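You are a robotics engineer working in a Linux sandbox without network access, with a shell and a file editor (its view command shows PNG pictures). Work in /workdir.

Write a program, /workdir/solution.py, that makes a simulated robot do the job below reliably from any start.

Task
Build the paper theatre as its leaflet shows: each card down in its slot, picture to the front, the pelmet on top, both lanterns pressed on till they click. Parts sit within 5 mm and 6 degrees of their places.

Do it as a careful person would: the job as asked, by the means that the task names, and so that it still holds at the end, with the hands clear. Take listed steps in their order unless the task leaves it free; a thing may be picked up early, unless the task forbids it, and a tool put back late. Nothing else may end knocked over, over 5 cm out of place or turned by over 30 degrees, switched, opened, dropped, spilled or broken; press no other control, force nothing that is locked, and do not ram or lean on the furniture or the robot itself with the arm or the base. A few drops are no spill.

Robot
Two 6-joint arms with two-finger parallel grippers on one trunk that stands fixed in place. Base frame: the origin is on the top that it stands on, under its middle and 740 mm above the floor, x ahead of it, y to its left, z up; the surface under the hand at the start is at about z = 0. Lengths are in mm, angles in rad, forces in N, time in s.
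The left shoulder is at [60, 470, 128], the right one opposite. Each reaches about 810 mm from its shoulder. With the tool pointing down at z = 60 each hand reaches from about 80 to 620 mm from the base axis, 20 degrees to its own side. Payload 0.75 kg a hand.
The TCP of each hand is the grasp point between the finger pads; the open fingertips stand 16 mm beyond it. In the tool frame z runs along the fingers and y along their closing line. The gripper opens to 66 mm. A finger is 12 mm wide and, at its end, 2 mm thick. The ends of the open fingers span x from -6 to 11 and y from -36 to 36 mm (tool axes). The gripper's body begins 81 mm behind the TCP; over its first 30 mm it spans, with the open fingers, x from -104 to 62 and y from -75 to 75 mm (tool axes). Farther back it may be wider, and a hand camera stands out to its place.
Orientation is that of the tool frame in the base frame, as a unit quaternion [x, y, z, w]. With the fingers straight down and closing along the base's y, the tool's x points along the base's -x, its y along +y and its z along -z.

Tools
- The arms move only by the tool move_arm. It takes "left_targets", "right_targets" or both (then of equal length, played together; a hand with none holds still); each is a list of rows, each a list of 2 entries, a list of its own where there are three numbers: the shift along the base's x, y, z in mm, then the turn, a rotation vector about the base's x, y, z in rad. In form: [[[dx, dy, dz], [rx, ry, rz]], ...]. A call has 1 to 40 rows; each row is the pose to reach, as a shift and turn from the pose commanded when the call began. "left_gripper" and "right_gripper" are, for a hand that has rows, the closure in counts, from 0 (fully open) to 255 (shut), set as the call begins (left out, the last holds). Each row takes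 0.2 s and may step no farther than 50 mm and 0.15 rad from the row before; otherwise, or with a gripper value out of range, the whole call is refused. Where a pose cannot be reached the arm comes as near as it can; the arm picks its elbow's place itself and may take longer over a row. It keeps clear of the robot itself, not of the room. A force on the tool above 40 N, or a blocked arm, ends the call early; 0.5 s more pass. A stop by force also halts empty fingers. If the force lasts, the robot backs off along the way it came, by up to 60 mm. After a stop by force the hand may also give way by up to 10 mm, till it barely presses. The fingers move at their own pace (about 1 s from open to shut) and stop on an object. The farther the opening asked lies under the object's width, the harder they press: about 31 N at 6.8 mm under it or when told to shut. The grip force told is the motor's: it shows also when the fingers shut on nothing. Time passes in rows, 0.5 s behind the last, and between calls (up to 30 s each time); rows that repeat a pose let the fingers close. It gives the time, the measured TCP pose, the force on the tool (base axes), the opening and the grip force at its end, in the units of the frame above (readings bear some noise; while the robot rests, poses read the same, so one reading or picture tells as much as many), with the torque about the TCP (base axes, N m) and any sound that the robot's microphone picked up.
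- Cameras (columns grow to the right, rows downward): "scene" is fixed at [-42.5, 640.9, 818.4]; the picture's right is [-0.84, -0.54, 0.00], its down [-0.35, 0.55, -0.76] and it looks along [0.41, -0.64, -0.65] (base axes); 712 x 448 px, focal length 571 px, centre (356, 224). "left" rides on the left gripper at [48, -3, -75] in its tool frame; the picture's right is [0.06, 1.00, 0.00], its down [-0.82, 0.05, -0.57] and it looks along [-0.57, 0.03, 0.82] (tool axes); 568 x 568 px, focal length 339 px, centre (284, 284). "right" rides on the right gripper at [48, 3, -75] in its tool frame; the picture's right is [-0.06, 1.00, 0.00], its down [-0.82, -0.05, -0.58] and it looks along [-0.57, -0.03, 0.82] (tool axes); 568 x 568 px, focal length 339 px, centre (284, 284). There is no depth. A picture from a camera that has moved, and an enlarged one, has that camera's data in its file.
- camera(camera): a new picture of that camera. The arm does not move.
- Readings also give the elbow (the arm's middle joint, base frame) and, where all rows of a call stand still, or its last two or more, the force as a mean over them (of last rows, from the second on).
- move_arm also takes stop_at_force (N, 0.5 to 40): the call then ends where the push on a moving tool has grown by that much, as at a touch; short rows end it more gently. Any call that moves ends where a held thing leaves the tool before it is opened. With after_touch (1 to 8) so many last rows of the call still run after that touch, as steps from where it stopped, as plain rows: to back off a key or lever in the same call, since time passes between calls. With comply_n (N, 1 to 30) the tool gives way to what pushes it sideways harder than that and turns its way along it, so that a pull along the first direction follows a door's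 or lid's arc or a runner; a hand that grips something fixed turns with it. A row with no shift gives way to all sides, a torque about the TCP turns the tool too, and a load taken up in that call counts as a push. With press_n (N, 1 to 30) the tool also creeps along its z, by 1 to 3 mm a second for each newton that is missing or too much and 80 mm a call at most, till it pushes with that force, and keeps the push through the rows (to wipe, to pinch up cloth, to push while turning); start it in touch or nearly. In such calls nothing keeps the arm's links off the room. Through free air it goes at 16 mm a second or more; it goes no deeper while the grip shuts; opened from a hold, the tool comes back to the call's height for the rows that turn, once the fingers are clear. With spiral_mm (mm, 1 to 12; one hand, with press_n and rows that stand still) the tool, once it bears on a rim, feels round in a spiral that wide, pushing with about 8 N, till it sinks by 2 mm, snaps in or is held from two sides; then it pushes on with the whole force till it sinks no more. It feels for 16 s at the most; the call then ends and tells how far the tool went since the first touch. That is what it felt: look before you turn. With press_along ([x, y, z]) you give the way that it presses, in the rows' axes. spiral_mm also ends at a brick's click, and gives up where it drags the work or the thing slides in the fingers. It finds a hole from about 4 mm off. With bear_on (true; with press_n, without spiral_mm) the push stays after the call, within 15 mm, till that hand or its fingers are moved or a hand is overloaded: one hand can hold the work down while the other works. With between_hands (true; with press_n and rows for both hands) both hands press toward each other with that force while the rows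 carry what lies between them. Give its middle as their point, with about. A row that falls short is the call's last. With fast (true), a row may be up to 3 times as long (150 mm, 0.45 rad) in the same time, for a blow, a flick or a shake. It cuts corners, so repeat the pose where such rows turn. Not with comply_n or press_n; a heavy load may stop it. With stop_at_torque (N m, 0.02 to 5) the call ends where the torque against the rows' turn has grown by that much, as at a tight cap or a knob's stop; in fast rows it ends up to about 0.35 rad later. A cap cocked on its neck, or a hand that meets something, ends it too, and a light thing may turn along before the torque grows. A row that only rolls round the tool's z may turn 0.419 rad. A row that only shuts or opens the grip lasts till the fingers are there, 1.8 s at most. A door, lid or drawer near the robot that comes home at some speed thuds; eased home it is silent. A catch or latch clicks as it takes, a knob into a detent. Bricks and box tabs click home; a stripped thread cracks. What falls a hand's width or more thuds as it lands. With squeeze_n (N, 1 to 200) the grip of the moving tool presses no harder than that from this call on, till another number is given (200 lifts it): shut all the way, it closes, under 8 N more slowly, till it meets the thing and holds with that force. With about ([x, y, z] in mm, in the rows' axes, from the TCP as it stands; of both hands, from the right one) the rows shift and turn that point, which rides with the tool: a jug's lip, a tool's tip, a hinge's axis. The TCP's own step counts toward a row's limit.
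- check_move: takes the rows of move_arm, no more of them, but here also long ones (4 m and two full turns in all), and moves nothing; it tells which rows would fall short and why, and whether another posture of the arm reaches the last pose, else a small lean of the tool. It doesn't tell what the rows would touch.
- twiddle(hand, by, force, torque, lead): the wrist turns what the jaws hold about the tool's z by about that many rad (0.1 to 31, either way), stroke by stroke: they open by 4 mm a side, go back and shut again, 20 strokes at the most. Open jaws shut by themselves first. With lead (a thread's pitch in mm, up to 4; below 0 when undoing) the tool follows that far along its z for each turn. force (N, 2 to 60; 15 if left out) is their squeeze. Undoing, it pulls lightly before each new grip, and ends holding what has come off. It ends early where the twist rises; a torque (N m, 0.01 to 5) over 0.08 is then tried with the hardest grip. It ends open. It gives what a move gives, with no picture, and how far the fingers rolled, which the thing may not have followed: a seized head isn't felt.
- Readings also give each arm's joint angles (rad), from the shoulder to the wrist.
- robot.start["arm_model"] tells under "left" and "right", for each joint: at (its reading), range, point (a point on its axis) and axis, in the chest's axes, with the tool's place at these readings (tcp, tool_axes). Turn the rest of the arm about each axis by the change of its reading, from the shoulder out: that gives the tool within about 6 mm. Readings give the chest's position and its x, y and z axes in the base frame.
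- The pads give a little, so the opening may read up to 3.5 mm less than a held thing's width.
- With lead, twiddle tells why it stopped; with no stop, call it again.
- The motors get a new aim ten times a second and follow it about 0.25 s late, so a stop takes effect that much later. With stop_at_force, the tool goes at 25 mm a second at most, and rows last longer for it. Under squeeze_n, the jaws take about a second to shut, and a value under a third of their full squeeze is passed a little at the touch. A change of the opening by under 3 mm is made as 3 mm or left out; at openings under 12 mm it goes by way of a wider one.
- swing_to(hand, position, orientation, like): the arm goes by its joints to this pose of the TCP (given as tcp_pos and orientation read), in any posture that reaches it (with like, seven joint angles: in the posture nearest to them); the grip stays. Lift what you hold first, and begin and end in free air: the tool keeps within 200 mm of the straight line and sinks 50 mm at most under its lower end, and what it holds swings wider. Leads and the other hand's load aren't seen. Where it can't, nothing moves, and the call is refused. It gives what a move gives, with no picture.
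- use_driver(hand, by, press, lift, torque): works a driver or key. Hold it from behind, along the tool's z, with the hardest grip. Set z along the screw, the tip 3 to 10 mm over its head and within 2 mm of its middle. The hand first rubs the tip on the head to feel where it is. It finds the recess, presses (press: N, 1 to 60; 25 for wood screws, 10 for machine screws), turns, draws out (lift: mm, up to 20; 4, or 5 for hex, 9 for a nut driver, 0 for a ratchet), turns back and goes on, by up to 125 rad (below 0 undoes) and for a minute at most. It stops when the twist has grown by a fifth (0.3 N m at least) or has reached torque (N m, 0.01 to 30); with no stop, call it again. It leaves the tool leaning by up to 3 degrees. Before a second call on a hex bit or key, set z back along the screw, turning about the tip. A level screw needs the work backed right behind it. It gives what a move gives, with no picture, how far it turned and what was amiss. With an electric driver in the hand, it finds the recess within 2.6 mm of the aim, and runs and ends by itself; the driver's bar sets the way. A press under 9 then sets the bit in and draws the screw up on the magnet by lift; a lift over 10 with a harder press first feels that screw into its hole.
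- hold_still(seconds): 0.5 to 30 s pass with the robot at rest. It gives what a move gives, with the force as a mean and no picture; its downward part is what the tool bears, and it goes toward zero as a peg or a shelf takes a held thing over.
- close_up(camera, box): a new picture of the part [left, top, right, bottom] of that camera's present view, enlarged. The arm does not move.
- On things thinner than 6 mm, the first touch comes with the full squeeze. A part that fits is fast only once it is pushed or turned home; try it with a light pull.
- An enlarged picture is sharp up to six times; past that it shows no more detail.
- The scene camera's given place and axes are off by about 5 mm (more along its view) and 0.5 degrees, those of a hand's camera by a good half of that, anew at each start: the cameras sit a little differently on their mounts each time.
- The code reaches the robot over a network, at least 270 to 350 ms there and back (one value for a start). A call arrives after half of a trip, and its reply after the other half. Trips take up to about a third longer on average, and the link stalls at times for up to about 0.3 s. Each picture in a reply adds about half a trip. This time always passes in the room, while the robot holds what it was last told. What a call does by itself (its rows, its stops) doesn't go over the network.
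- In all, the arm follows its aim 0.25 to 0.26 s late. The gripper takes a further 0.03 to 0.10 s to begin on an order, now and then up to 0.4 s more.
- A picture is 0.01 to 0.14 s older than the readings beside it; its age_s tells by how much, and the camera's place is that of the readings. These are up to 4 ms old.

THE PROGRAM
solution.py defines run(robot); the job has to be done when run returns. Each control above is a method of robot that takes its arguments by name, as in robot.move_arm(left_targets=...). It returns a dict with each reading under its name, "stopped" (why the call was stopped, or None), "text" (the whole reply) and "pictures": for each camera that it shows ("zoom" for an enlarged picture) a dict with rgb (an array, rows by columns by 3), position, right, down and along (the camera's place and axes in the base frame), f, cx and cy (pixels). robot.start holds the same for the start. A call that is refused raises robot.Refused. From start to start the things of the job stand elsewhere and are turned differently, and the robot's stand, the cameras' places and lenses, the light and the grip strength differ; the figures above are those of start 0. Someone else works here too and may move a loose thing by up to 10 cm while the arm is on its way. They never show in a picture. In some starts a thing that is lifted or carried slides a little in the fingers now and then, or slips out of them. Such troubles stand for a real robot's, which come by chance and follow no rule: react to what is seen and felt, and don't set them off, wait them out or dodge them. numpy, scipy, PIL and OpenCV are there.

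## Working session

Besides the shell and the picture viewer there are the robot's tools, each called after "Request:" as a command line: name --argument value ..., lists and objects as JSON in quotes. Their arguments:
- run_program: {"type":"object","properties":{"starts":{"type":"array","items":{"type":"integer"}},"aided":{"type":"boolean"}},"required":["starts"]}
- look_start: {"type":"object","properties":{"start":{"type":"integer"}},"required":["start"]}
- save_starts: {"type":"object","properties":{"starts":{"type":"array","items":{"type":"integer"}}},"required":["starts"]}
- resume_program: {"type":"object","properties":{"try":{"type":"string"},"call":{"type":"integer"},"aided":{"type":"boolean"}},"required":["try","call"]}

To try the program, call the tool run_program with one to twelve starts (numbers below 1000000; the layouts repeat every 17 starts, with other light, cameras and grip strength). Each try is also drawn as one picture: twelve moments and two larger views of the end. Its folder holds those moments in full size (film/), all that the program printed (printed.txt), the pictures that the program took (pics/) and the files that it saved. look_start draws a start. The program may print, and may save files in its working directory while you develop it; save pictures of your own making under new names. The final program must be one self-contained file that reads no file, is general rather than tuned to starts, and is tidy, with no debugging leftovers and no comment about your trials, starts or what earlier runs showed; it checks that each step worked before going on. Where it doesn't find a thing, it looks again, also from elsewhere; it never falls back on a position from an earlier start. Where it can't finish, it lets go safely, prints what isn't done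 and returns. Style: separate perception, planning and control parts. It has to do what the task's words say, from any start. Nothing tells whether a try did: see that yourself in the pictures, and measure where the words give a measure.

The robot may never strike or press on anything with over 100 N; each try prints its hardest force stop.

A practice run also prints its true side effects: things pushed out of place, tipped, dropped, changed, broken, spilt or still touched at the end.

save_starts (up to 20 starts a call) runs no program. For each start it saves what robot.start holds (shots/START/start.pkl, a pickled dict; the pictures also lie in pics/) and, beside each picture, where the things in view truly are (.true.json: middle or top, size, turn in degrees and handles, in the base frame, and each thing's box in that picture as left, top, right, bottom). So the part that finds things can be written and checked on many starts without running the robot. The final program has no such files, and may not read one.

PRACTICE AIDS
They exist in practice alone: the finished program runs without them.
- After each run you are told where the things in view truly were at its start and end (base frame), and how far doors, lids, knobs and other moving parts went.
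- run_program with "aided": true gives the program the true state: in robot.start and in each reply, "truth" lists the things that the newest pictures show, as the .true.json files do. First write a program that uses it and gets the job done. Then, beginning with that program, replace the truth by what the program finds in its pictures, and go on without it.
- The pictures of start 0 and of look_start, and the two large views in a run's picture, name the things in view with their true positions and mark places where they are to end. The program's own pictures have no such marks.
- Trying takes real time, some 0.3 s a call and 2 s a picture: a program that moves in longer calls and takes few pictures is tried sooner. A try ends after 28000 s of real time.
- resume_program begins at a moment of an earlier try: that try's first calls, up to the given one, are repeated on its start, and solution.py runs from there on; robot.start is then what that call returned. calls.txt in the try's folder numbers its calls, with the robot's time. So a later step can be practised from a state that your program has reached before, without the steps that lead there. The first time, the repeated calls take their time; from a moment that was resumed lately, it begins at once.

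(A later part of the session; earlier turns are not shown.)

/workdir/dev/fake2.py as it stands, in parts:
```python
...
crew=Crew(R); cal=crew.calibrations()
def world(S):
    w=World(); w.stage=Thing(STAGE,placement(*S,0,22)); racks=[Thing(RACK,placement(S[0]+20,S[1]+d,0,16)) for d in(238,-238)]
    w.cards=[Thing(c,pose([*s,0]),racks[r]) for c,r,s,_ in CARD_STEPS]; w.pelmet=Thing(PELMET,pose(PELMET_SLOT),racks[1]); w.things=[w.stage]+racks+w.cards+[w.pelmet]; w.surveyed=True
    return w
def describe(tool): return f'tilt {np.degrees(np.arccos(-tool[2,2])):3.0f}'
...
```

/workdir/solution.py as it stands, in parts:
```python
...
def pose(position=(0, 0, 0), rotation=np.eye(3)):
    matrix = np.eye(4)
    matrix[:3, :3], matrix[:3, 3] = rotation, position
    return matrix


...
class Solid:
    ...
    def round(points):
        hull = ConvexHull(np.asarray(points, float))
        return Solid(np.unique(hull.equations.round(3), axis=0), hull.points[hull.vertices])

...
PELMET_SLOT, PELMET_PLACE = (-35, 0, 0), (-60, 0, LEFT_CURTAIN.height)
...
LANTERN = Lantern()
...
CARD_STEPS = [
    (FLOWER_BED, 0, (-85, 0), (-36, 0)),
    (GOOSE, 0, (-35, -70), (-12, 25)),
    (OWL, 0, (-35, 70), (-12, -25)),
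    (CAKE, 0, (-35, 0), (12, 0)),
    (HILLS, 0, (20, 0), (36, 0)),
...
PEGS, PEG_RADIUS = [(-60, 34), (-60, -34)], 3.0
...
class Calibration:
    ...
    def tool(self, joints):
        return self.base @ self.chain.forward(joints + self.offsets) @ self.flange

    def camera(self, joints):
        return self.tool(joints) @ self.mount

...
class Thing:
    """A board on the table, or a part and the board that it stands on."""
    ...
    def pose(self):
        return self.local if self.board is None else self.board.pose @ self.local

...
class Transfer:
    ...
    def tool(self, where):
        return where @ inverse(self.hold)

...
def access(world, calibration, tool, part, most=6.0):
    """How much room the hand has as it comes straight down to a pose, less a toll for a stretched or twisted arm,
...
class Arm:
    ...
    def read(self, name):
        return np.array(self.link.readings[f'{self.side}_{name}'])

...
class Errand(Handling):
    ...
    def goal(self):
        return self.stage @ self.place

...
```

```bash
cd /workdir && cat src/i_crew.py src/j_job.py
```

```text
# ======================================================================================================
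# The job: both arms together, and getting to know the table
# ======================================================================================================

SURVEY_VIEWS = 7
LOOKOUTS = [('right', 290, -110), ('left', 290, 110), ('right', 330, -330), ('left', 330, 330)]


def note(*words):
    pass


class Crew:
    """Both arms, and what they know of the table."""

    def __init__(self, robot):
        self.link = Link(robot)
        self.arms = {side: Arm(self.link, side) for side in ARM_SIGN}
        self.world = World()

    def calibrations(self):
        return {side: arm.calibration for side, arm in self.arms.items()}

    def other(self, arm):
        return self.arms['left' if arm.side == 'right' else 'right']

    def arm_beside(self, where):
        return self.arms['left' if where[1, 3] > self.world.stage.pose[1, 3] else 'right']

    def hiders(self, viewer, *without):
        """What may stand in this arm's line of sight."""
        other = self.other(viewer)
        parts = [thing.solid for thing in self.world.things if thing.board is not None and thing not in without]
        return parts + [TRUNK] + finger_solids(viewer.tool, viewer.opening) + hand_solids(other.tool, other.opening)

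    def rise(self, arm):
        high = raised(arm.tool, self.world.ceiling())
        if high[2, 3] - arm.tool[2, 3] > 15:
            arm.follow([shifted(arm.tool, Z * 15), high], step=25, free=False)

    def park(self, arm):
        parked = pose([280, ARM_SIGN[arm.side] * 480, 290], np.c_[-X, Y, -Z])
        self.travel(arm, posture(arm.calibration, parked), make_way=False, rest=0)

    def travel(self, arm, goal, opening=FULL_OPENING, make_way=True, rest=4):
        """Takes an empty hand over everything to this posture; the other arm makes way if it must."""
        if goal is None:
            raise Trouble(f'the {arm.side} arm cannot reach that far')
        path, other = route(self.world, arm.calibration, arm.joints, goal), self.other(arm)
        passed = np.vstack([arm_points(arm.calibration, joints) for joints in path[::2] + [goal]])
        if make_way and not apart(passed, arm_points(other.calibration, other.joints)):
            self.park(other)
        arm.sag = np.zeros(6)
        arm.drive(path, rest=rest, **arm.closure(opening))
        if np.abs(arm.miss(arm.calibration.tool(goal), FINGERTIP) / spread(45, 12)).max() > 1:
            raise Trouble(f'the {arm.side} arm did not get where it was sent')

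    def views(self, edges, solids=(), count=2):
        """Brings the hands' cameras, one after the other, to see these edges. Yields each arm and its view."""
        nearer = self.arm_beside(pose(edges.points.mean(0)))
        for arm in (nearer, self.other(nearer))[:count]:
            goal = next(vantages(self.world, arm.calibration, edges, list(solids), elevations=(38, 50, 62)), None)
            if goal is not None:
                self.travel(arm, goal)
                yield arm, arm.look()[0]

    def stage_in(self, view, hiders):
        """The stage's pose as this view has it, or None. It is searched for widely if it is not where it was."""
        for reach in (5, 110):
            found = find_stage(view, self.world.stage.pose, self.world.free_slots(), hiders, reach)
            if found is not None:
                return found
        return None


class Survey:
    """Finds the stage, learns the arms' errors from it, and finds the racks."""

    def __init__(self, crew):
        self.crew, self.world = crew, crew.world

    def discover_stage(self):
        for side, x, y in LOOKOUTS:
            arm, near = self.crew.arms[side], placement(x, y, 0, STAGE_TOP)
            tool = looking(arm.calibration, near[:3, 3], 35 * ARM_SIGN[side], 68, 430, 8)
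            self.crew.travel(arm, posture(arm.calibration, tool))
            found = discover_stage(arm.look()[0], near)
            if found is not None:
                return level(found)
        raise Trouble('the stage is nowhere in sight')

    def calibrate(self, arm, stage):
        """Learns the arm's errors from views of the stage. Gives the stage's pose as this arm has it."""
        calibration, sightings, mounted = arm.calibration, [], False
        for goal in survey_postures(self.world, calibration, ARM_SIGN[arm.side], stage):
            self.crew.travel(arm, goal)
            view, joints = arm.look()
            mounted = mounted or calibration.learn_mount(view, arm.opening)
            view.camera = calibration.camera(joints)
            seen = sight_stage(view, stage, finger_solids(arm.tool, arm.opening)) if mounted else None
            if seen is None:
                note('not seen', mounted)
                continue
            sightings.append((joints, *seen))
            stage, misfits = calibration.learn_arm(sightings, stage)
            if len(sightings) == SURVEY_VIEWS:
                note('calibrate', arm.side, stage[:3, 3], misfits)
                return stage
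        raise Trouble(f'the {arm.side} camera does not see the stage well enough')

    def find_racks(self):
        racks = {}
        for side, aside in (('left', 240), ('right', -240), ('left', 400), ('right', -400)):
            arm, near = self.crew.arms[side], self.world.stage.pose @ pose([20, aside, RACK_TOP - STAGE_TOP])
            goal = next(vantages(self.world, arm.calibration, RACK.rim.moved(near), []), None)
            if goal is None:
                continue
            self.crew.travel(arm, goal)
            view = arm.look()[0]
            found, share, number = max([(*find_board(view, rack_edges(number), near, 160, 21), number)
                                        for number in {0, 1} - set(racks)], key=lambda entry: entry[1])
            note('rack', number, found[:3, 3], share)
            if share > 0.5:
                racks[number] = Thing(RACK, level(found, RACK_TOP))
            if len(racks) == 2:
                return racks
        raise Trouble('the racks are not in sight')

    def carry_out(self):
        world, right, left = self.world, self.crew.arms['right'], self.crew.arms['left']
        self.crew.park(left)
        stage = self.calibrate(right, self.discover_stage())
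        stage_for_left = self.calibrate(left, stage)
        left.calibration.base = stage @ inverse(stage_for_left) @ left.calibration.base
        world.stage = Thing(STAGE, stage)
        world.things.append(world.stage)
        racks = self.find_racks()
        world.cards = [Thing(card, pose([*slot, 0]), racks[rack]) for card, rack, slot, _ in CARD_STEPS]
        world.pelmet = Thing(PELMET, pose(PELMET_SLOT), racks[1])
        world.things += [racks[0], racks[1], *world.cards, world.pelmet]
        world.surveyed = True
# ======================================================================================================
# The job: taking each part to its place
# ======================================================================================================


class Handling:
    """One arm takes a part up, carries it and sets it down."""

    def __init__(self, crew, part, transfer):
        self.crew, self.world, self.part, self.kind, self.transfer = crew, crew.world, part, part.kind, transfer
        self.arm = crew.arms[transfer.side]
        note('plan', self.kind.name, self.arm.side, 'tilt', np.degrees(np.arccos(-self.transfer.tool(transfer.start)[2, 2])), transfer.height)

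    @property
    def held(self):
        return self.arm.tool @ self.transfer.hold

    def holds(self):
        return -2.2 < self.arm.opening - self.kind.thickness < 2.5

    def over_part(self, where, gap_over):
        """The tool's pose straight above its grip on the part at this pose, with the fingertips this far over it."""
        taking = self.transfer.tool(where)
        top = self.kind.solid.moved(where).corners[:, 2].max()
        return shifted(taking, Z * (top - apply(taking, FINGERTIP)[2] + gap_over))

    def approach(self, where, opening):
        tool = raised(self.over_part(where, 0), self.world.ceiling())
        self.crew.travel(self.arm, posture(self.arm.calibration, tool), opening, make_way=opening is not None, rest=1)

    def sight_lantern(self):
        """Makes sure from close by that the lantern is still there, and learns its place better."""
        self.arm.follow([self.over_part(self.transfer.start, 30)], rest=2)
        middle = apply(self.part.pose, Z * 7)
        found, share = fit_resting(LanternView(self.arm.look()[0]), *middle[:2], self.world.floor_at(middle))
        note('  sighted', apply(found, Z * 7) - middle, share)
        if share < 0.4 or found[:3, 2] @ self.part.pose[:3, 2] < 0.9:
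            raise Trouble('a lantern is not where it was')
        self.transfer.start = found @ inverse(self.part.pose) @ self.transfer.start
        self.part.local = found

    def grasp(self, where):
        arm, transfer = self.arm, self.transfer
        arm.follow([self.over_part(where, 14)])
        if arm.lower(FINGERTIP, apply(transfer.tool(where), FINGERTIP), slack=1.3, steer=0.5) > 5:
            raise Trouble(f'something is in the way of taking the {self.kind.name}')
        arm.grip(0, 3)
        note('gripped', arm.opening, arm.miss(transfer.tool(where), FINGERTIP) * [1, 1, 1, 57, 57, 57])
        if not self.holds():
            raise Trouble(f'the {self.kind.name} is not where it was')
        slide = gap(np.eye(4), inverse(self.held) @ where)
        transfer.hold = transfer.hold @ twist(slide * [0, 1, 1, 1, 0, 0])

    def take(self):
        self.approach(self.transfer.start, self.kind.opening)
        if self.kind is LANTERN:
            self.sight_lantern()
        self.grasp(self.transfer.start)
        self.world.things.remove(self.part)
        self.withdraw()

    def withdraw(self):
        self.arm.follow([shifted(self.arm.tool, Z * 18)], step=6, free=False, rest=0)

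    def carry(self, where):
        self.approach(where, None)

    def let_go(self):
        self.arm.grip(self.kind.opening, 3)
        if self.part not in self.world.things:
            self.world.things.append(self.part)
        self.crew.rise(self.arm)

    def set_down(self, where):
        tool = self.transfer.tool(where)
        self.carry(where)
        self.arm.follow([shifted(tool, Z * (self.kind.depth + 12))], step=20)
        self.arm.lower(FINGERTIP, apply(tool, FINGERTIP) - Z, slack=0.8, steer=0.4)
        self.let_go()

    def abandon(self):
        """Puts the part back if it is still being carried, and takes the hand away."""
        if self.part not in self.world.things and self.holds():
            self.withdraw()
            self.set_down(self.transfer.start)
        else:
            self.let_go()


class Righting(Handling):
    """Sets a lying lantern on its base, or lays it where that can be done."""

    def __init__(self, crew, part):
        transfer, self.goal = plan_righting(crew.world, crew.calibrations(), part)
        super().__init__(crew, part, transfer)
        note('righting', self.goal[:3, 3], self.goal[:3, 2])

    def carry_out(self):
        self.take()
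        self.part.local = self.goal
        self.set_down(self.goal)


class Errand(Handling):
    """One arm takes a part to its place on the stage, while the other arm's camera watches."""
    attempts = 8

    def __init__(self, crew, part, place):
        self.place = place
        self.stage = crew.world.stage.pose    # as the carrying arm has it
        self.tie = np.eye(4)                  # from the watching arm's world to the carrying arm's
        super().__init__(crew, part, plan_transfer(crew.world, crew.calibrations(), part, self.goal))
        self.viewer = crew.other(self.arm)
        self.post = self.vantage()

    @property
    def goal(self):
        return self.stage @ self.place

    @property
    def mouth(self):
        """The frame in which the part's foot is at the origin just as it begins to go in."""
        return self.goal @ pose(self.kind.foot + Z * self.kind.depth)

    @property
    def foot(self):
        return apply(self.transfer.hold, self.kind.foot)

    def progress(self):
        return apply(inverse(self.mouth) @ self.arm.tool, self.foot)

    def tool_over_goal(self, gap_under, aside=0.0):
        """The tool's pose with the part this far short of entering."""
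        return self.transfer.tool(self.goal @ pose([aside, 0, self.kind.depth + gap_under]))

    def vantage(self, edges=None, **angles):
        """A posture in which the other arm sees these edges, or else the part over its place, and is not in the way."""
        hover = self.tool_over_goal(HOVER)
        hiders = self.world.solids(self.part, self.world.stage) + hand_solids(hover, self.kind.thickness)
        edges = edges or self.kind.edges.moved(hover @ self.transfer.hold)
        avoid = np.r_[self.transfer.placing, apply(hover @ self.transfer.hold, self.kind.solid.corners)]
        for joints in vantages(self.world, self.viewer.calibration, edges, hiders, avoid, **angles):
            return joints
        raise Trouble(f'the place of the {self.kind.name} cannot be watched')

    def take_post(self, joints, rest=0):
        if np.abs(self.viewer.joints - joints).max() > 0.1:
            self.crew.travel(self.viewer, joints, make_way=False, rest=rest)

    def watch(self, where, green=False):
        """The other camera's view, enlarged round the part at this pose."""
        corners = self.kind.solid.corners
        view = self.viewer.look(apply(where, corners + 22 * unit(corners - corners.mean(0))), green)[0]
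        view.camera = self.tie @ view.camera
        return view

    def hiders(self, viewer):
        return self.crew.hiders(viewer) + [self.kind.solid.moved(self.held)]

    def watched_stage(self):
        """The stage as the watching arm has it."""
        found, before = self.crew.stage_in(self.viewer.look()[0], self.hiders(self.viewer)), self.world.stage.pose
        if found is None:
            raise Trouble('the stage is not seen')
        self.world.stage.local = level(found)
        if np.linalg.norm(gap(before, found)[:2]) > 20:
            raise Trouble('the stage has been moved')
        return found

    def see_stage(self):
        self.take_post(self.post, rest=4)
        self.watched = self.watched_stage()
        self.stage = level(self.watched)
        self.tie = self.stage @ inverse(self.watched)

    def confirm_stage(self):
        self.own_view = self.arm.look()[0]
        self.stage = confirm_stage(self.own_view, self.stage, self.world.free_slots(), self.hiders(self.arm))
        self.tie = self.stage @ inverse(self.watched)

    def adopt(self, hold, share):
        note('  held', gap(np.eye(4), inverse(self.transfer.hold) @ hold) * [1, 1, 1, 57, 57, 57], share)
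        if share < 0.4:
            raise Trouble(f'the {self.kind.name} is not seen in the hand')
        self.transfer.hold = hold

    def fetch(self):
        crew, viewer, transfer = self.crew, self.viewer, self.transfer
        if apart(arm_points(viewer.calibration, self.post), transfer.taking):
            crew.travel(viewer, self.post, rest=0)
        elif not apart(arm_points(viewer.calibration, viewer.joints), np.r_[transfer.taking, transfer.placing]):
            crew.park(viewer)
        self.take()

    def carry_out(self):
        self.fetch()
        for attempt in range(self.attempts):
            self.carry(self.goal)
            if not self.holds():
                raise Trouble(f'the {self.kind.name} has slipped from the fingers')
            self.measure()
            if self.enter(attempt):
                self.part.board, self.part.local = self.world.stage, self.place
                self.world.things.append(self.part)
                return self.finish()
            self.withdraw()
        raise Trouble(f'the {self.kind.name} does not go in')


class CardErrand(Errand):
    def carry(self, where):
        """Takes the card over everything to just before a place, where its edge shows against the board."""
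        way = [self.transfer.aloft(self.held), self.transfer.aloft(where @ pose(-X * 12))]
        self.arm.follow(way, step=30, rest=2)

    def see_hold(self):
        view = self.watch(self.held, self.kind.green)
        self.adopt(*find_held(view, self.kind, self.arm.tool, self.transfer.hold, self.crew.hiders(self.viewer)))

    def measure(self):
        """Finds the stage with both cameras, and the card in the hand."""
        arm, transfer = self.arm, self.transfer
        transfer.hold, _ = find_plane(arm.look()[0], self.kind, arm.tool, transfer.hold, finger_solids(arm.tool, arm.opening))
        self.see_stage()
        arm.follow([transfer.aloft(self.goal), self.tool_over_goal(HOVER + 16)], step=15, rest=3)
        self.confirm_stage()
        self.see_hold()

    def proud(self, where):
        """How far the higher end of the card's tab is from home."""
        off = gap(self.goal, where)
        note('  home', off * [1, 1, 1, 57, 57, 57])
        return off[2] + np.linalg.norm(off[3:5]) * self.kind.tab / 2

    def enter(self, attempt):
        """Lowers the card to its slot and, where it sticks, strokes it along the slot. Tells whether it went in."""
        arm, mouth, foot = self.arm, self.mouth, self.foot
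        aside = (0, 0, 1, -1, 0, 2, -2, 0)[attempt]
        arm.trim(self.tool_over_goal(3, aside), foot, mouth[:3, 0])
        arm.lower(foot, apply(mouth, -Z * 5), slack=0.7)
        for stroke in ARM_SIGN[arm.side] * np.array([3, 3, -4, -4, 4, 4]):
            if self.progress()[2] > -3.5:
                arm.nudge(foot, mouth[:3, :3] @ [1.5 * (aside - self.progress()[0]), stroke, -0.7])
                note('    stroke', self.progress())
        if self.progress()[2] > -3.5:
            return False
        self.push_home()
        self.see_hold()
        return self.proud(self.held) < TAB_DEPTH / 2

    def push_home(self):
        self.arm.lower(self.foot, apply(self.mouth, -Z * (TAB_DEPTH - 0.5)), slack=0.8, steer=0.5)

    def stands_right(self):
        """Whether the card is seen to be home; the pose that it is seen at."""
        hiders = self.crew.hiders(self.viewer, self.part)
        found, share = find_standing(self.watch(self.goal, self.kind.green), self.kind, self.goal, hiders)
        note('placed', self.kind.name, gap(self.goal, found) * [1, 1, 1, 57, 57, 57], share)
        return share is None or (share > 0.4 and self.proud(found) < 4.5), found

    def finish(self):
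        """Lets go, and presses the card down again if it is not seen to be home."""
        for _ in range(3):
            self.let_go()
            right, found = self.stands_right()
            if right:
                return
            self.approach(found, self.kind.opening)
            self.grasp(found)
            self.push_home()
        raise Trouble(f'the {self.kind.name} does not stay in its place')


class PelmetErrand(CardErrand):
    """The curtains may lean a little in their slots, so the pelmet is brought to where their tops are."""
    attempts = 10

    def __init__(self, crew, part, place):
        super().__init__(crew, part, place)
        self.curtains = crew.world.cards[-2:]
        edges = self.curtains[0].kind.edges.moved(self.curtains[0].pose) + self.curtains[1].kind.edges.moved(self.curtains[1].pose)
        self.side_post = self.vantage(edges, azimuths=ARM_SIGN[self.viewer.side] * np.array([76, 80]), elevations=(25, 33, 42))

    def curtain_tops(self):
        """Looks along the curtains. Gives how far the top of each stands behind its slot."""
        self.take_post(self.side_post, rest=4)
        stage, tops = self.watched_stage(), []
        corners = np.vstack([curtain.solid.corners for curtain in self.curtains])
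        view = self.viewer.look(corners + 15 * unit(corners - corners.mean(0)))[0]
        for curtain in self.curtains:
            near, top = stage @ curtain.local, curtain.kind.grips[0] + Z * 20
            hiders = self.crew.hiders(self.viewer, curtain) + [self.kind.solid.moved(self.held)] * self.holds()
            found, share = find_standing(view, curtain.kind, near, hiders, reach=2)
            if not share or share < 0.5:
                raise Trouble('a curtain is not seen in its slot')
            tops.append(apply(inverse(near) @ found, top)[0])
        note('  tops', np.array(tops))
        return np.array(tops)

    def measure(self):
        left, right = self.curtain_tops()
        self.place = pose(PELMET_PLACE + X * (left + right) / 2, turn(Z * (right - left) / CURTAIN_SPAN))
        super().measure()

    def enter(self, attempt):
        """Lowers the pelmet over both curtains, and sets them upright with it. Tells whether it went on."""
        arm, foot = self.arm, self.foot
        aside = (0, 0, 0, 0.8, -0.8)[attempt % 5]
        arm.trim(self.tool_over_goal(3, aside), foot, self.mouth[:3, 0], leeway=(0.012, 0.02, 0.007))
        note('AT', self.progress(), arm.miss(self.tool_over_goal(3), foot)[3:] * 57)
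        arm.lower(foot, apply(self.mouth, [aside, 0, -7]), slack=0.5, steer=0.3)
        self.see_hold()
        entered = self.proud(self.held) < TAB_DEPTH - 3.5
        self.place = pose(PELMET_PLACE)
        if not entered:
            return False
        arm.trim(self.tool_over_goal(-10), self.foot, self.mouth[:3, 0], leeway=(0.012, 0.02, 0.012))
        self.push_home()
        self.see_hold()
        return self.proud(self.held) < 4.5 and self.set_upright()

    def set_upright(self):
        """Tells whether both curtains come upright with the pelmet, as they do if they are in its groove."""
        for _ in range(3):
            tops = self.curtain_tops()
            if np.abs(tops).max() > 3.5:
                return False
            if abs(tops.mean()) < 0.6:
                break
            self.arm.sidle(-tops.mean(), self.mouth[:3, 0])
        return True

    def stands_right(self):
        lean = self.curtain_tops().mean()
        self.take_post(self.post, rest=4)
        self.tie = self.stage @ inverse(self.watched_stage())
        near = self.goal @ pose(X * lean)
        found, share = find_standing(self.watch(near, True), self.kind, near, self.crew.hiders(self.viewer, self.part))
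        note('placed', self.kind.name, gap(self.goal, found) * [1, 1, 1, 57, 57, 57], share)
        return bool(share) and share > 0.5 and self.proud(found) < 4.5 and abs(lean) < 3.5, found


class LanternErrand(Errand):
    attempts = 14

    def __init__(self, crew, part, place):
        super().__init__(crew, part, place)
        self.clicks = crew.link.clicks

    def clicked(self):
        return self.crew.link.clicks > self.clicks

    def carry(self, where):
        if np.linalg.norm(gap(self.held, where)[:2]) > 15:
            super().carry(where)
        self.arm.follow([shifted(self.transfer.tool(where), Z * 53)], step=20, rest=2)

    def see_hold(self, view):
        self.adopt(*find_held_lantern([self.own_view, view], self.arm.tool, self.transfer.hold))

    def measure(self):
        """Finds the stage with both cameras, the peg, and the lantern in the hand."""
        self.see_stage()
        self.arm.follow([self.tool_over_goal(18)], step=15, rest=3)
        self.confirm_stage()
        view = self.watch(self.goal @ pose(Z * 14))
        correction = pose(-find_peg(view, self.goal))
        self.tie, view.camera = correction @ self.tie, correction @ view.camera
        self.see_hold(view)

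    def on_peg(self):
        self.own_view = self.arm.look()[0]
        self.see_hold(self.watch(self.held))
        note('  home', self.progress())
        return np.hypot(*self.progress()[:2]) < PEG_RADIUS and self.progress()[2] < -3 and upright(self.held)

    def enter(self, attempt):
        """Lowers the lantern to its peg, bearing on it so lightly that it does not turn in the fingers."""
        arm, foot = self.arm, self.foot
        aside = np.r_[np.zeros((3, 3)), ring(0.8, 0)[::8]][attempt % 7]
        aim = apply(self.mouth, aside + 0.3 * ARM_SIGN[arm.side] * Y)
        arm.lower(foot, aim + Z * 2.5, steer=0.5)
        for _ in range(3):
            miss = aim - apply(arm.tool, foot)
            if np.hypot(*miss[:2]) > 0.6 and miss[2] < -0.7:
                arm.nudge(foot, miss * [0.7, 0.7, 0.15])
        before = self.progress()
        arm.nudge(foot, (aim - apply(arm.tool, foot)) * [0.4, 0.4, 1] - Z * 2.5)
        note('PECK', before, self.progress(), arm.read('contact_force'))
        for _ in range(2):
            if self.progress()[2] > -1.5 and arm.bears():
                arm.nudge(foot, (aim - apply(arm.tool, foot)) * [1.5, 1.5, 0] + ARM_SIGN[arm.side] * Y)
                note('  SLIDE', self.progress(), arm.read('contact_force'))
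        if self.progress()[2] > -1.5 and arm.bears():
            return False
        arm.lower(foot, aim - Z * 6, slack=0.5)
        return self.progress()[2] < -3 and self.on_peg()

    def press_home(self):
        """Presses on the shoulders of the lantern's cap till it clicks."""
        arm = self.arm
        straddling = self.goal @ pinching(Z * 19, ARM_SIGN[arm.side], 0)
        arm.follow([shifted(straddling, Z * 32)], step=12, free=False)
        arm.follow([shifted(straddling, Z * 18)], step=12)
        arm.grip(7.5)
        arm.lower(FINGERTIP, apply(straddling, FINGERTIP), slack=0.5, steer=0.5)
        if not self.clicked():
            arm.press(FINGERTIP, apply(self.goal, Z * 13), 27)

    def finish(self):
        for _ in range(4):
            self.arm.grip(LANTERN.opening, 3)
            if self.clicked():
                return self.let_go()
            self.press_home()
        raise Trouble('a lantern does not click')
```

```bash
cd /workdir && cat src/k_build.py dev/devtail.py dev/build.py dev/lib.py dev/fake.py dev/fake2.py dev/pv.py
```

```text
# ======================================================================================================
# The job: the leaflet's steps
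# ======================================================================================================

FAULTS = (Trouble, ArithmeticError, LookupError, ValueError, cv2.error)


class Builder:
    def __init__(self, robot):
        self.crew = Crew(robot)
        self.world = self.crew.world
        self.lanterns = []    # those that were last seen loose

    def find_stage_again(self):
        stage = self.world.stage
        for arm, view in self.crew.views(Edges.of([ring(130, 0)], 15).moved(stage.pose)):
            found = self.crew.stage_in(view, self.crew.hiders(arm))
            if found is not None:
                stage.local = level(found)
                return
        raise Trouble('the stage is nowhere in sight')

    def find_card_again(self, card):
        for arm, view in self.crew.views(card.kind.edges.moved(card.pose), self.world.solids(card)):
            share = find_standing(view, card.kind, card.pose, self.crew.hiders(arm, card), reach=10)[1]
            note('again', card.kind.name, share)
            if share and share > 0.5:
                return
        raise Trouble(f'the {card.kind.name} is no longer in its slot')

    def spot_lantern(self):
        """Looks for a loose lantern: where one was last, then before the pelmet's rack and the stage."""
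        world, crew = self.world, self.crew
        world.things = [thing for thing in world.things if thing.kind is not LANTERN or thing.board is world.stage]
        taken = [thing.pose[:3, 3] for thing in world.things if thing.kind is LANTERN]
        places = [lantern.pose[:3, 3] for lantern in self.lanterns if lantern.board is None][:1]
        places += [apply(world.pelmet.board.pose, [x, y, 0]) for x, y in ((-80, 0), (-140, 90), (-120, -90))]
        places += [apply(world.stage.pose, [x, y, 0]) for x, y in ((-130, -50), (0, -50), (-130, 80))]
        for place in places:
            arm = crew.arm_beside(pose(place))
            goal = next(vantages(world, arm.calibration, Edges.of([ring(70, 0) + place], 15), [], elevations=(50, 62)), None)
            if goal is None:
                continue
            crew.travel(arm, goal)
            found = [Thing(LANTERN, where) for where in find_lanterns(arm.look()[0], world.floor_at, place, 200)
                     if all(np.linalg.norm(where[:3, 3] - peg) > 12 for peg in taken)]
            if found:
                world.things += found
                self.lanterns = sorted(found, key=lambda one: (not upright(one.pose), np.linalg.norm(one.pose[:3, 3] - place)))
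                return self.lanterns[0]
        raise Trouble('a lantern is nowhere in sight')

    def attempt(self, handling):
        """Carries a handling out. Gives what went wrong, if anything did, once the hand is free again."""
        try:
            return handling.carry_out()
        except FAULTS as fault:
            note('FAULT', fault, _traceback.format_exc()[-400:] if not isinstance(fault, Trouble) else '')
            handling.abandon()
            return fault

    def fit_lantern(self, peg):
        for _ in range(9):
            lantern = self.spot_lantern()
            if not upright(lantern.pose):
                fault = self.attempt(Righting(self.crew, lantern)) or Trouble('a lantern does not stand up')
                continue
            fault = self.attempt(LanternErrand(self.crew, lantern, pose([*peg, 0])))
            if fault is None:
                return
            if lantern.board is not None:
                break
            self.find_stage_again()
        raise fault

    def fit_card(self, errand, card, place):
        for _ in range(3):
            fault = self.attempt(errand(self.crew, card, pose(place)))
            if fault is None:
                return
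            self.find_stage_again()
            self.find_card_again(card)
        raise fault

    def steps(self):
        """The leaflet's steps: what each is called, and what does it."""
        cards = [(card.name, lambda i=i, slot=slot: self.fit_card(CardErrand, self.world.cards[i], [*slot, 0]))
                 for i, (card, _, _, slot) in enumerate(CARD_STEPS)]
        return ([('lantern', functools.partial(self.fit_lantern, peg)) for peg in PEGS] + cards
                + [('pelmet', lambda: self.fit_card(PelmetErrand, self.world.pelmet, PELMET_PLACE))])

    def build(self):
        left = self.steps()
        try:
            Survey(self.crew).carry_out()
            while left:
                left[0][1]()
                left.pop(0)
        except FAULTS as fault:
            note('GIVE UP', _traceback.format_exc()[-600:])
            print(f'Stopped: {fault}. Not done: {", ".join(name for name, _ in left)}.')
        else:
            print('The theatre is built.')


def run(robot):
    Builder(robot).build()


# ---------------------------------------------------------------- development wrapper
import pickle as _pickle, traceback as _traceback
np.set_printoptions(precision=2, suppress=True, linewidth=200)
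_LOG, _NOTES = [], []
_RESUME = globals().get('_RESUME')
_HOOK = '_after' in globals()


def note(*words):
    _NOTES.append(f'[{len(_LOG)}] ' + ' '.join(f'{w:.2f}' if isinstance(w, (float, np.floating)) else str(w) for w in words))


def _strip(reply):
    reply = dict(reply)
    if reply.get('pictures'):
        reply['pictures'] = {k: {**p, 'rgb': cv2.imencode('.png', p['rgb'])[1]} for k, p in reply['pictures'].items()}
    return reply


def _dress(reply):
    reply = dict(reply)
    if reply.get('pictures'):
        reply['pictures'] = {k: {**p, 'rgb': cv2.imdecode(p['rgb'], 1)} for k, p in reply['pictures'].items()}
    return reply


class _EndOfLog(BaseException):
    pass


class _Recorder:
    def __init__(self, robot, resume=None):
        self._robot, self._old = robot, []
        self.Refused = robot.Refused if robot else _EndOfLog
        if resume:
            start, log = _pickle.load(open(resume[0] + '/log.pkl', 'rb'))
            self.start, self._old = _dress(start), log[:resume[1]]
        else:
            self.start = robot.start

    def __getattr__(self, name):
        def call(**arguments):
            if len(_LOG) < len(self._old):
                entry = self._old[len(_LOG)]
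                assert entry[0] == name, (len(_LOG), entry[0], name)
                for key in ('left_targets', 'right_targets'):
                    assert (key in arguments) == (key in entry[1]), (len(_LOG), key)
                    if key in arguments and np.abs(np.array(arguments[key][-1]) - entry[1][key][-1]).max() > 0.3:
                        note('REPLAY DIFFERS', np.ravel(np.array(arguments[key][-1]) - entry[1][key][-1]))
                _LOG.append(entry)
                return _dress(entry[2])
            if self._robot is None or globals().pop('_HOOK', None):
                raise _EndOfLog()
            reply = getattr(self._robot, name)(**arguments)
            _LOG.append((name, arguments, _strip(reply)))
            return reply
        return call


_run = run


def run(robot):
    recorder = _Recorder(robot, _RESUME)
    try:
        try:
            _run(recorder)
        except _EndOfLog as end:
            frames = {frame.f_code.co_name: frame.f_locals for frame, _ in _traceback.walk_tb(end.__traceback__)}
            _after((frames.get('build') or frames['_build'])['self'], frames)
    except BaseException:
        print(_traceback.format_exc()[-700:])
    finally:
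        _pickle.dump((_strip(recorder.start), _LOG), open('log.pkl', 'wb'))
        open('notes.txt', 'w').write('\n'.join(_NOTES) + '\n')
"""python3 dev/build.py [final] [extra.py] [runs/X:call]: concatenates src/*.py into solution.py
(final: without note() lines and wrapper; runs/X:call replays that log's first calls, for resume_program)"""
import glob, re, sys
parts=[open(f).read().strip('\n') for f in sorted(glob.glob('/workdir/src/*.py'))]
text='\n\n\n'.join(parts)+'\n'
if 'final' in sys.argv:
    text=text.replace('def note(*words):\n    pass\n\n\n','')
    text=''.join(l for l in text.splitlines(True) if not re.match(r'\s*note\(',l))
else:
    for f in sys.argv[1:]:
        if ':' in f: text+='\n_RESUME = (%r, %s)\n'%('/workdir/'+f.split(':')[0],f.split(':')[1])
        else: text+='\n\n'+open(f).read()
    text+=open('/workdir/dev/devtail.py').read()
compile(text,'solution.py','exec')
open('/workdir/solution.py','w').write(text)
print(len(text.splitlines()),'lines')
import glob, pickle, sys, json, os
sys.path.insert(0,'/workdir/dev')
for _f in sorted(glob.glob('/workdir/src/*.py')): exec(compile(open(_f).read(),_f,'exec'))
from tile import tile
np.set_printoptions(precision=2,suppress=True,linewidth=170)
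def told(p): return pose(p['position'],Rotation.from_matrix(np.c_[p['right'],p['down'],p['along']]).as_matrix())
def reading(last,h): return pose(last[h+'_tcp_pos'],Rotation.from_quat(last[h+'_orientation']).as_matrix())
def draw(view,px,k=1,col=(0,255,0),im=None,gain=1.3):
    if im is None: im=cv2.resize(np.clip(view.rgb*gain,0,255).astype(np.uint8)[:,:,::-1],None,fx=k,fy=k,interpolation=cv2.INTER_CUBIC).copy()
    for u,v in px:
        if abs(u)<5000 and abs(v)<5000: cv2.circle(im,(int((u*k-.5)*16),int((v*k-.5)*16)),14,col,-1,cv2.LINE_AA,4)
    return im
def show(im,name='view/a.png'): cv2.imwrite(name,im[:,:,::-1])
_note=note
exec(open('/workdir/dev/devtail.py').read())
def replay(run_dir,upto=10**6):
    """Runs the current sources against a log, as far as it goes. Gives the Builder."""
    _LOG.clear(); _NOTES.clear()
    b=Builder(_Recorder(None,(run_dir,upto)))
    try: b.build()
    except _EndOfLog: pass
    return b
def logged(run_dir):
    st,L=pickle.load(open(run_dir+'/log.pkl','rb')); return st,L
def picture(L,i): return list(_dress(L[i-1][2])['pictures'].values())[0]
def attempt(run_dir,upto=10**6):
    """Like replay, but also survives a Trouble."""
    _LOG.clear(); _NOTES.clear()
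    b=Builder(_Recorder(None,(run_dir,upto)))
    try: b.build()
    except _EndOfLog: pass
    except Exception:
        import traceback; print(traceback.format_exc()[-500:]); b.tb=sys.exc_info()[2]
    return b
def frame_of(b,name):
    tb=b.tb
    while tb:
        if tb.tb_frame.f_code.co_name==name: return tb.tb_frame.f_locals
        tb=tb.tb_next
"""Dry run of the planner with perfect arms: python3 dev/fake.py"""
exec(open('/workdir/dev/lib.py').read())
import time
st=pickle.load(open('shots/12/start.pkl','rb'))
class R: start=st
b=Builder(R); cal={s:a.calibration for s,a in b.arms.items()}
for S in ((299,-160),(249,-60),(249,-160)):
    w=World(); w.stage=Thing(STAGE,placement(*S,0,22)); racks=[Thing(RACK,placement(S[0]+20,S[1]+d,0,16)) for d in(238,-238)]
    cards=[Thing(c,pose([*s,0]),racks[r]) for c,r,s,_ in CARD_STEPS]; w.things=[w.stage]+racks+cards
    print(S)
    for s in cal:
        Q=list(survey_postures(w,cal[s],ARM_SIGN[s],w.stage.pose)); print('  ',s,len(Q),np.std(Q[:7],0),[int(np.linalg.norm(cal[s].camera(q)[:3,3]-w.stage.pose[:3,3])) for q in Q[:7]])
    w.surveyed=True
    for p,(c,_,_,slot) in zip(cards,CARD_STEPS):
        t0=time.time(); goal=w.stage.pose@pose([*slot,0])
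        try: t=plan_transfer(w,cal,p,goal)
        except Trouble as e: print(e); continue
        t1=time.time(); g=inverse(t.hold); o='left' if t.side=='right' else 'right'; hover=shifted(goal,Z*16)
        room=[clearance(swept(hand_skin(CARD_OPENING),[x@g,raised(x@g,w.ceiling())]),w.obstacles(p)) for x in(p.pose,goal)]
        hid=w.solids(p,w.stage)+hand_solids(t.tool(hover),3)
        q=next(vantages(w,cal[o],c.edges.moved(hover),hid,t.placing)); eye=cal[o].camera(q)[:3,3]; d=eye-hover[:3,3]
        print(f'   {c.name:14s}{t.side:6s} tilt {np.degrees(np.arccos(-t.hold[2,2])):3.0f} tip',apply(g,FINGERTIP).round(),'h',t.height,'room',np.array(room),'elbow',posture(cal[t.side],goal@g)[2].round(2),'eye',eye.round(),'az %.0f seen %.2f'%(np.degrees(np.arctan2(d[1],-d[0])),c.edges.moved(hover).seen_from(eye,hid).mean()),apart(arm_points(cal[o],q),t.taking),'%.1f %.1f'%(t1-t0,time.time()-t1))
        p.board,p.local=w.stage,pose([*slot,0])
"""Dry run of the lantern and pelmet planner with perfect arms"""
exec(open('/workdir/dev/lib.py').read())
import time
st=pickle.load(open('shots/12/start.pkl','rb'))
class R: start=st
crew=Crew(R); cal=crew.calibrations()
def world(S):
    w=World(); w.stage=Thing(STAGE,placement(*S,0,22)); racks=[Thing(RACK,placement(S[0]+20,S[1]+d,0,16)) for d in(238,-238)]
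    w.cards=[Thing(c,pose([*s,0]),racks[r]) for c,r,s,_ in CARD_STEPS]; w.pelmet=Thing(PELMET,pose(PELMET_SLOT),racks[1]); w.things=[w.stage]+racks+w.cards+[w.pelmet]; w.surveyed=True
    return w
def describe(tool): return f'tilt {np.degrees(np.arccos(-tool[2,2])):3.0f}'
if __name__=='__main__':
  for s in range(16):
    T={}
    for f in glob.glob(f'shots/{s}/pics/*.true.json'):
        for t in json.load(open(f))['things']: T[(t['name'],tuple(t['centre']))]=t
    pel=[t for t in T.values() if 'pelmet' in t['name']][0]['centre']; S=(pel[0]+15,pel[1]+238)
    w=world(S); crew.world=w
    ls=[Thing(LANTERN,resting(*t['centre'][:2],16,np.radians(t['yaw']) if t['tilt'] else None)) for t in T.values() if 'lantern' in t['name']]
    ls.sort(key=lambda l:not upright(l.pose)); w.things+=ls
    place=apply(w.pelmet.board.pose,[-80,0,0]); q=next(vantages(w,cal['right'],Edges.of([ring(70,0)+place],15),[],elevations=(50,62)),None)
    print(s,S,'eye',None if q is None else (cal['right'].camera(q)[:3,3]-place).round())
    for l,peg in zip(ls,PEGS):
        t0=time.time()
        try:
            for k in range(3):
                if upright(l.pose): break
                t,goal=plan_righting(w,cal,l); c=cal[t.side]; a,b=t.tool(t.start),t.tool(goal)
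                qa,qb=[posture(c,raised(x,w.ceiling())) for x in(a,b)]
                print('     right',t.side,l.pose[:3,2],describe(a),describe(b),'lean',np.degrees(np.arccos(goal[2,2])).round(),goal[:3,3].round(),posture(c,a),posture(c,b),len(route(w,c,qa,qb)),'%.1f'%(time.time()-t0))
                l.local=pose(goal[:3,3]*[1,1,0]) if goal[2,2]>.5 else goal
            e=LanternErrand(crew,l,pose([*peg,0])); t=e.transfer; c=cal[t.side]; v=e.vantage(); eye=e.viewer.calibration.camera(v)[:3,3]-e.goal[:3,3]
            print('   ',t.side,'room %.1f'%access(w,c,t.tool(t.start),l)[0],'roll',posture(c,t.tool(t.start))[5].round(1),'eye',eye.round(),'%.1f'%(time.time()-t0))
        except Trouble as x: print('    TROUBLE',x)
        l.board,l.local=w.stage,pose([*peg,0])
"""python3 dev/pv.py run cols scale call...: tiles logged pictures (turned upright) into view/a.png"""
import sys,pickle,cv2,numpy as np
st,L=pickle.load(open(sys.argv[1]+'/log.pkl','rb')); cols=int(sys.argv[2]); k=float(sys.argv[3]); ims=[]
for i in map(int,sys.argv[4:]):
    p=list(L[i-1][2]['pictures'].values())[0]; im=cv2.imdecode(p['rgb'],1)[:,:,::-1]
    if p['down'][2]>0: im=im[::-1,::-1]
    im=cv2.resize(np.clip(im*1.25,0,255).astype(np.uint8),(int(568*k),)*2,interpolation=cv2.INTER_AREA); cv2.putText(im,str(i),(4,16),0,.55,(0,255,0),1); ims.append(im)
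ims+=[ims[0]*0]*(-len(ims)%cols)
cv2.imwrite('view/a.png',np.vstack([np.hstack(ims[i:i+cols]) for i in range(0,len(ims),cols)]))
```

```bash
cd /workdir && cat > dev/fake3.py <<'EOF'
"""Dry run of all the errands' plans with perfect arms"""
exec(open('/workdir/dev/fake2.py').read().split("if __name__")[0])
for S in ((299,-160),(299,-110),(299,-60),(249,-60),(249,-110),(249,-160)):
    w=world(S); crew.world=w; print(S)
    for peg in PEGS: w.things.append(Thing(LANTERN,pose([*peg,0]),w.stage))
    for p,place,E in [(p,[*st_[3],0],CardErrand) for p,st_ in zip(w.cards,CARD_STEPS)]+[(w.pelmet,PELMET_PLACE,PelmetErrand)]:
        t0=time.time()
        try:
            e=E(crew,p,pose(place)); t=e.transfer; c=cal[t.side]
            room=[access(w,c,t.tool(x),p,12)[0] for x in (p.pose,e.goal)]
            eye=e.viewer.calibration.camera(e.post)[:3,3]-e.goal[:3,3]
            print(f'   {p.kind.name:14s}{t.side:6s}',describe(t.tool(e.goal)),'h',t.height,'room',np.array(room).round(1),'eye',eye.round(),'%.1f'%(time.time()-t0), (e.viewer.calibration.camera(e.side_post)[:3,3]-e.goal[:3,3]).round() if E is PelmetErrand else '')
        except Trouble as x: print('   TROUBLE',p.kind.name,x)
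        p.board,p.local=w.stage,pose(place)
EOF
python3 dev/build.py && python3 -m pyflakes solution.py 2>&1 | head; time python3 dev/fake3.py
```

```text
2109 lines
python3.13: No module named pyflakes
(299, -160)
   flower bed    right  tilt  16 h 77.0 room [4.7 5.4] eye [-235.  346.  194.] 1.9 
   goose         right  tilt   8 h 77.0 room [11.8 11.9] eye [-186.  167.  210.] 1.5 
   owl           right  tilt  40 h 118.4 room [10.7 11.6] eye [-179.   94.  268.] 1.3 
   cake          right  tilt  24 h 113.7 room [11.5  2.2] eye [-220.  116.  325.] 1.5 
   hills         right  tilt  24 h 124.5 room [ 5.6 11.7] eye [-196.   49.  266.] 1.5 
   fir tree      right  tilt   0 h 144.5 room [11.7 11.9] eye [-256.  230.  205.] 1.5 
   fir tree      right  tilt   0 h 175.8 room [11.7 11.8] eye [-186.  166.  234.] 2.4 
   blossom tree  right  tilt   0 h 155.8 room [11.8  6.7] eye [-256.  230.  201.] 1.6 
   blossom tree  right  tilt   0 h 155.8 room [11.7  7. ] eye [-186.  166.  230.] 1.9 
   night sky     right  tilt  48 h 155.8 room [11.8 11.7] eye [-198.  104.  165.] 0.7 
   left curtain  right  tilt   0 h 174.0 room [11.7 11.9] eye [-186.  159.  245.] 1.0 
   right curtain right  tilt   0 h 178.0 room [11.8 11.9] eye [-119.  330.  216.] 2.1 
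   pelmet        right  tilt   0 h 178.0 room [ 7.8 11.9] eye [-161.  231.  139.] 1.2 [-67. 264.  66.]
(299, -110)
   flower bed    left   tilt  24 h 77.0 room [4.8 3.6] eye [-198. -104.  116.] 0.9 
   goose         right  tilt  24 h 77.0 room [11.9 11.8] eye [-186.  167.  210.] 1.2 
   owl           left   tilt  40 h 118.4 room [11.6  7. ] eye [-217.  -54.  135.] 0.4 
   cake          left   tilt  32 h 113.7 room [11.7  3.7] eye [-249.   -0.  325.] 0.5 
   hills         left   tilt  32 h 124.5 room [10.8 11.8] eye [-177.  -93.  177.] 0.9 
   fir tree      right  tilt   0 h 144.5 room [11.8 11.9] eye [-221.  117.  234.] 0.8 
   fir tree      right  tilt   0 h 175.8 room [11.7 11.9] eye [-220.  116.  341.] 1.7 
   blossom tree  right  tilt   0 h 155.8 room [11.8  6.7] eye [-221.  117.  230.] 1.0 
   blossom tree  right  tilt   0 h 155.8 room [11.7  7. ] eye [-186.  166.  230.] 1.7 
   night sky     left   tilt  40 h 155.8 room [11.7 11.8] eye [-121. -107.  253.] 0.6 
   left curtain  right  tilt   8 h 174.0 room [11.7 11.9] eye [-186.  159.  245.] 0.8 
   right curtain right  tilt   0 h 178.0 room [11.8 11.9] eye [-235.  354.  246.] 1.6 
   pelmet        right  tilt   0 h 178.0 room [ 7.8 11.9] eye [-161.  231.  139.] 1.1 [-67. 264.  66.]
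(299, -60)
   flower bed    left   tilt  16 h 77.0 room [5.5 4.9] eye [-167. -149.  116.] 0.9 
   goose         left   tilt  16 h 77.0 room [11.8 11.5] eye [-247. -130.  154.] 0.6 
   owl           left   tilt  24 h 118.4 room [11.7  8.2] eye [-243.  -60.  213.] 0.5 
   cake          left   tilt  24 h 113.7 room [11.8  4.9] eye [-242.  -60.  325.] 0.5 
   hills         left   tilt  24 h 124.5 room [10.8 11.9] eye [-243.  -60.  211.] 1.0 
   fir tree      right  tilt   8 h 144.5 room [11.8 11.7] eye [-198.  104.  156.] 0.4 
   fir tree      right  tilt   0 h 175.8 room [11.7 11.9] eye [-186.  166.  234.] 2.0 
   blossom tree  right  tilt  16 h 155.8 room [11.8  3.5] eye [-221.  117.  230.] 0.9 
   blossom tree  right  tilt   0 h 155.8 room [11.8  7. ] eye [-186.  166.  230.] 1.6 
   night sky     left   tilt  24 h 155.8 room [11.7 11.9] eye [-249.   -0.  350.] 0.8 
   left curtain  right  tilt  16 h 174.0 room [11.7 11.9] eye [-221.  109.  245.] 0.6 
   right curtain right  tilt   0 h 178.0 room [11.8 11.9] eye [-173.  262.  284.] 1.5 
   pelmet        right  tilt   0 h 178.0 room [ 7.8 11.9] eye [-212.  186.  139.] 0.8 [-67. 264.  66.]
(249, -60)
   flower bed    left   tilt  16 h 77.0 room [5.5 5.5] eye [-167. -149.  116.] 0.9 
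   goose         left   tilt  16 h 77.0 room [11.9 11.9] eye [-208. -186.  154.] 0.6 
   owl           left   tilt  24 h 118.4 room [11.7  8.9] eye [-221. -117.  213.] 0.6 
   cake          left   tilt  16 h 113.7 room [11.8  6. ] eye [-242.  -60.  325.] 0.5 
   hills         left   tilt   8 h 124.5 room [10.9 11.8] eye [-177.  -93.  177.] 1.1 
   fir tree      right  tilt   0 h 144.5 room [11.8 11.5] eye [-221.  117.  234.] 0.6 
   fir tree      right  tilt   0 h 175.8 room [11.8 11.9] eye [-170.  250.  400.] 1.8 
   blossom tree  right  tilt   8 h 155.8 room [11.8  5.2] eye [-221.  117.  230.] 0.8 
   blossom tree  right  tilt   0 h 155.8 room [11.8  7.1] eye [-173.  254.  269.] 1.7 
   night sky     left   tilt  24 h 155.8 room [11.7 11.9] eye [-195.  -48.  209.] 0.8 
   left curtain  right  tilt  16 h 174.0 room [11.7 11.9] eye [-186.  159.  245.] 0.5 
   right curtain right  tilt   0 h 178.0 room [11.8 11.9] eye [-210.  317.  329.] 1.1 
   pelmet        right  tilt   0 h 178.0 room [ 7.8 11.9] eye [-161.  231.  139.] 0.8 [-67. 264.  66.]
(249, -110)
   flower bed    left   tilt  24 h 77.0 room [4.8 4.3] eye [-242.  -60.  301.] 0.9 
   goose         right  tilt  16 h 77.0 room [11.9 11.9] eye [-279.  250.  294.] 1.0 
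   owl           left   tilt  32 h 118.4 room [11.7  8.2] eye [-198. -104.  135.] 0.4 
   cake          left   tilt  24 h 113.7 room [11.8  4. ] eye [-242.  -60.  325.] 0.5 
   hills         left   tilt  24 h 124.5 room [10.9 11.7] eye [-243.  -60.  211.] 1.0 
   fir tree      right  tilt   0 h 144.5 room [11.8 11.9] eye [-186.  166.  234.] 0.9 
   fir tree      right  tilt   0 h 175.8 room [11.7 11.9] eye [-170.  250.  400.] 1.9 
   blossom tree  right  tilt   0 h 155.8 room [11.8  6.7] eye [-186.  166.  230.] 1.0 
   blossom tree  right  tilt   0 h 155.8 room [11.7  7.1] eye [-235.  346.  231.] 1.8 
   night sky     left   tilt  32 h 155.8 room [11.7 11.9] eye [-121. -107.  253.] 0.6 
   left curtain  right  tilt   0 h 174.0 room [11.8 11.9] eye [-229.  197.  284.] 0.7 
   right curtain right  tilt   0 h 178.0 room [11.8 11.9] eye [-119.  330.  216.] 1.4 
   pelmet        right  tilt   0 h 178.0 room [ 7.8 11.9] eye [-101.  261.  139.] 1.1 [-67. 264.  66.]
(249, -160)
   flower bed    right  tilt  16 h 77.0 room [5.2 5.5] eye [-235.  346.  194.] 1.3 
   goose         right  tilt   0 h 77.0 room [11.6 11.9] eye [-173.  255.  249.] 1.5 
   owl           right  tilt  40 h 118.4 room [11.2 11.6] eye [-151.  134.  268.] 1.1 
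   cake          right  tilt  16 h 113.7 room [11.1  4.6] eye [-141.  206.  218.] 1.3 
   hills         right  tilt  24 h 124.5 room [ 5.7 11.8] eye [-179.   94.  266.] 1.5 
   fir tree      right  tilt   0 h 144.5 room [11.7 11.9] eye [-193.  284.  205.] 1.4 
   fir tree      right  tilt   0 h 175.8 room [11.7 11.9] eye [-170.  250.  400.] 2.1 
   blossom tree  right  tilt   0 h 155.8 room [11.8  6.7] eye [-279.  250.  314.] 1.3 
   blossom tree  right  tilt   0 h 155.8 room [11.7  7. ] eye [-97. 261. 175.] 2.0 
   night sky     right  tilt  40 h 155.8 room [11.8 11.7] eye [-151.  134.  298.] 1.1 
   left curtain  right  tilt   0 h 174.0 room [11.7 11.9] eye [-173.  247.  284.] 1.0 
   right curtain right  tilt   0 h 178.0 room [11.8 11.9] eye [-104.  291.  411.] 1.6 
   pelmet        right  tilt   0 h 178.0 room [ 7.8 11.9] eye [-101.  261.  139.] 1.2 [-67. 264.  66.]
real	1m29.382s
user	1m29.406s
sys	0m0.072s
```

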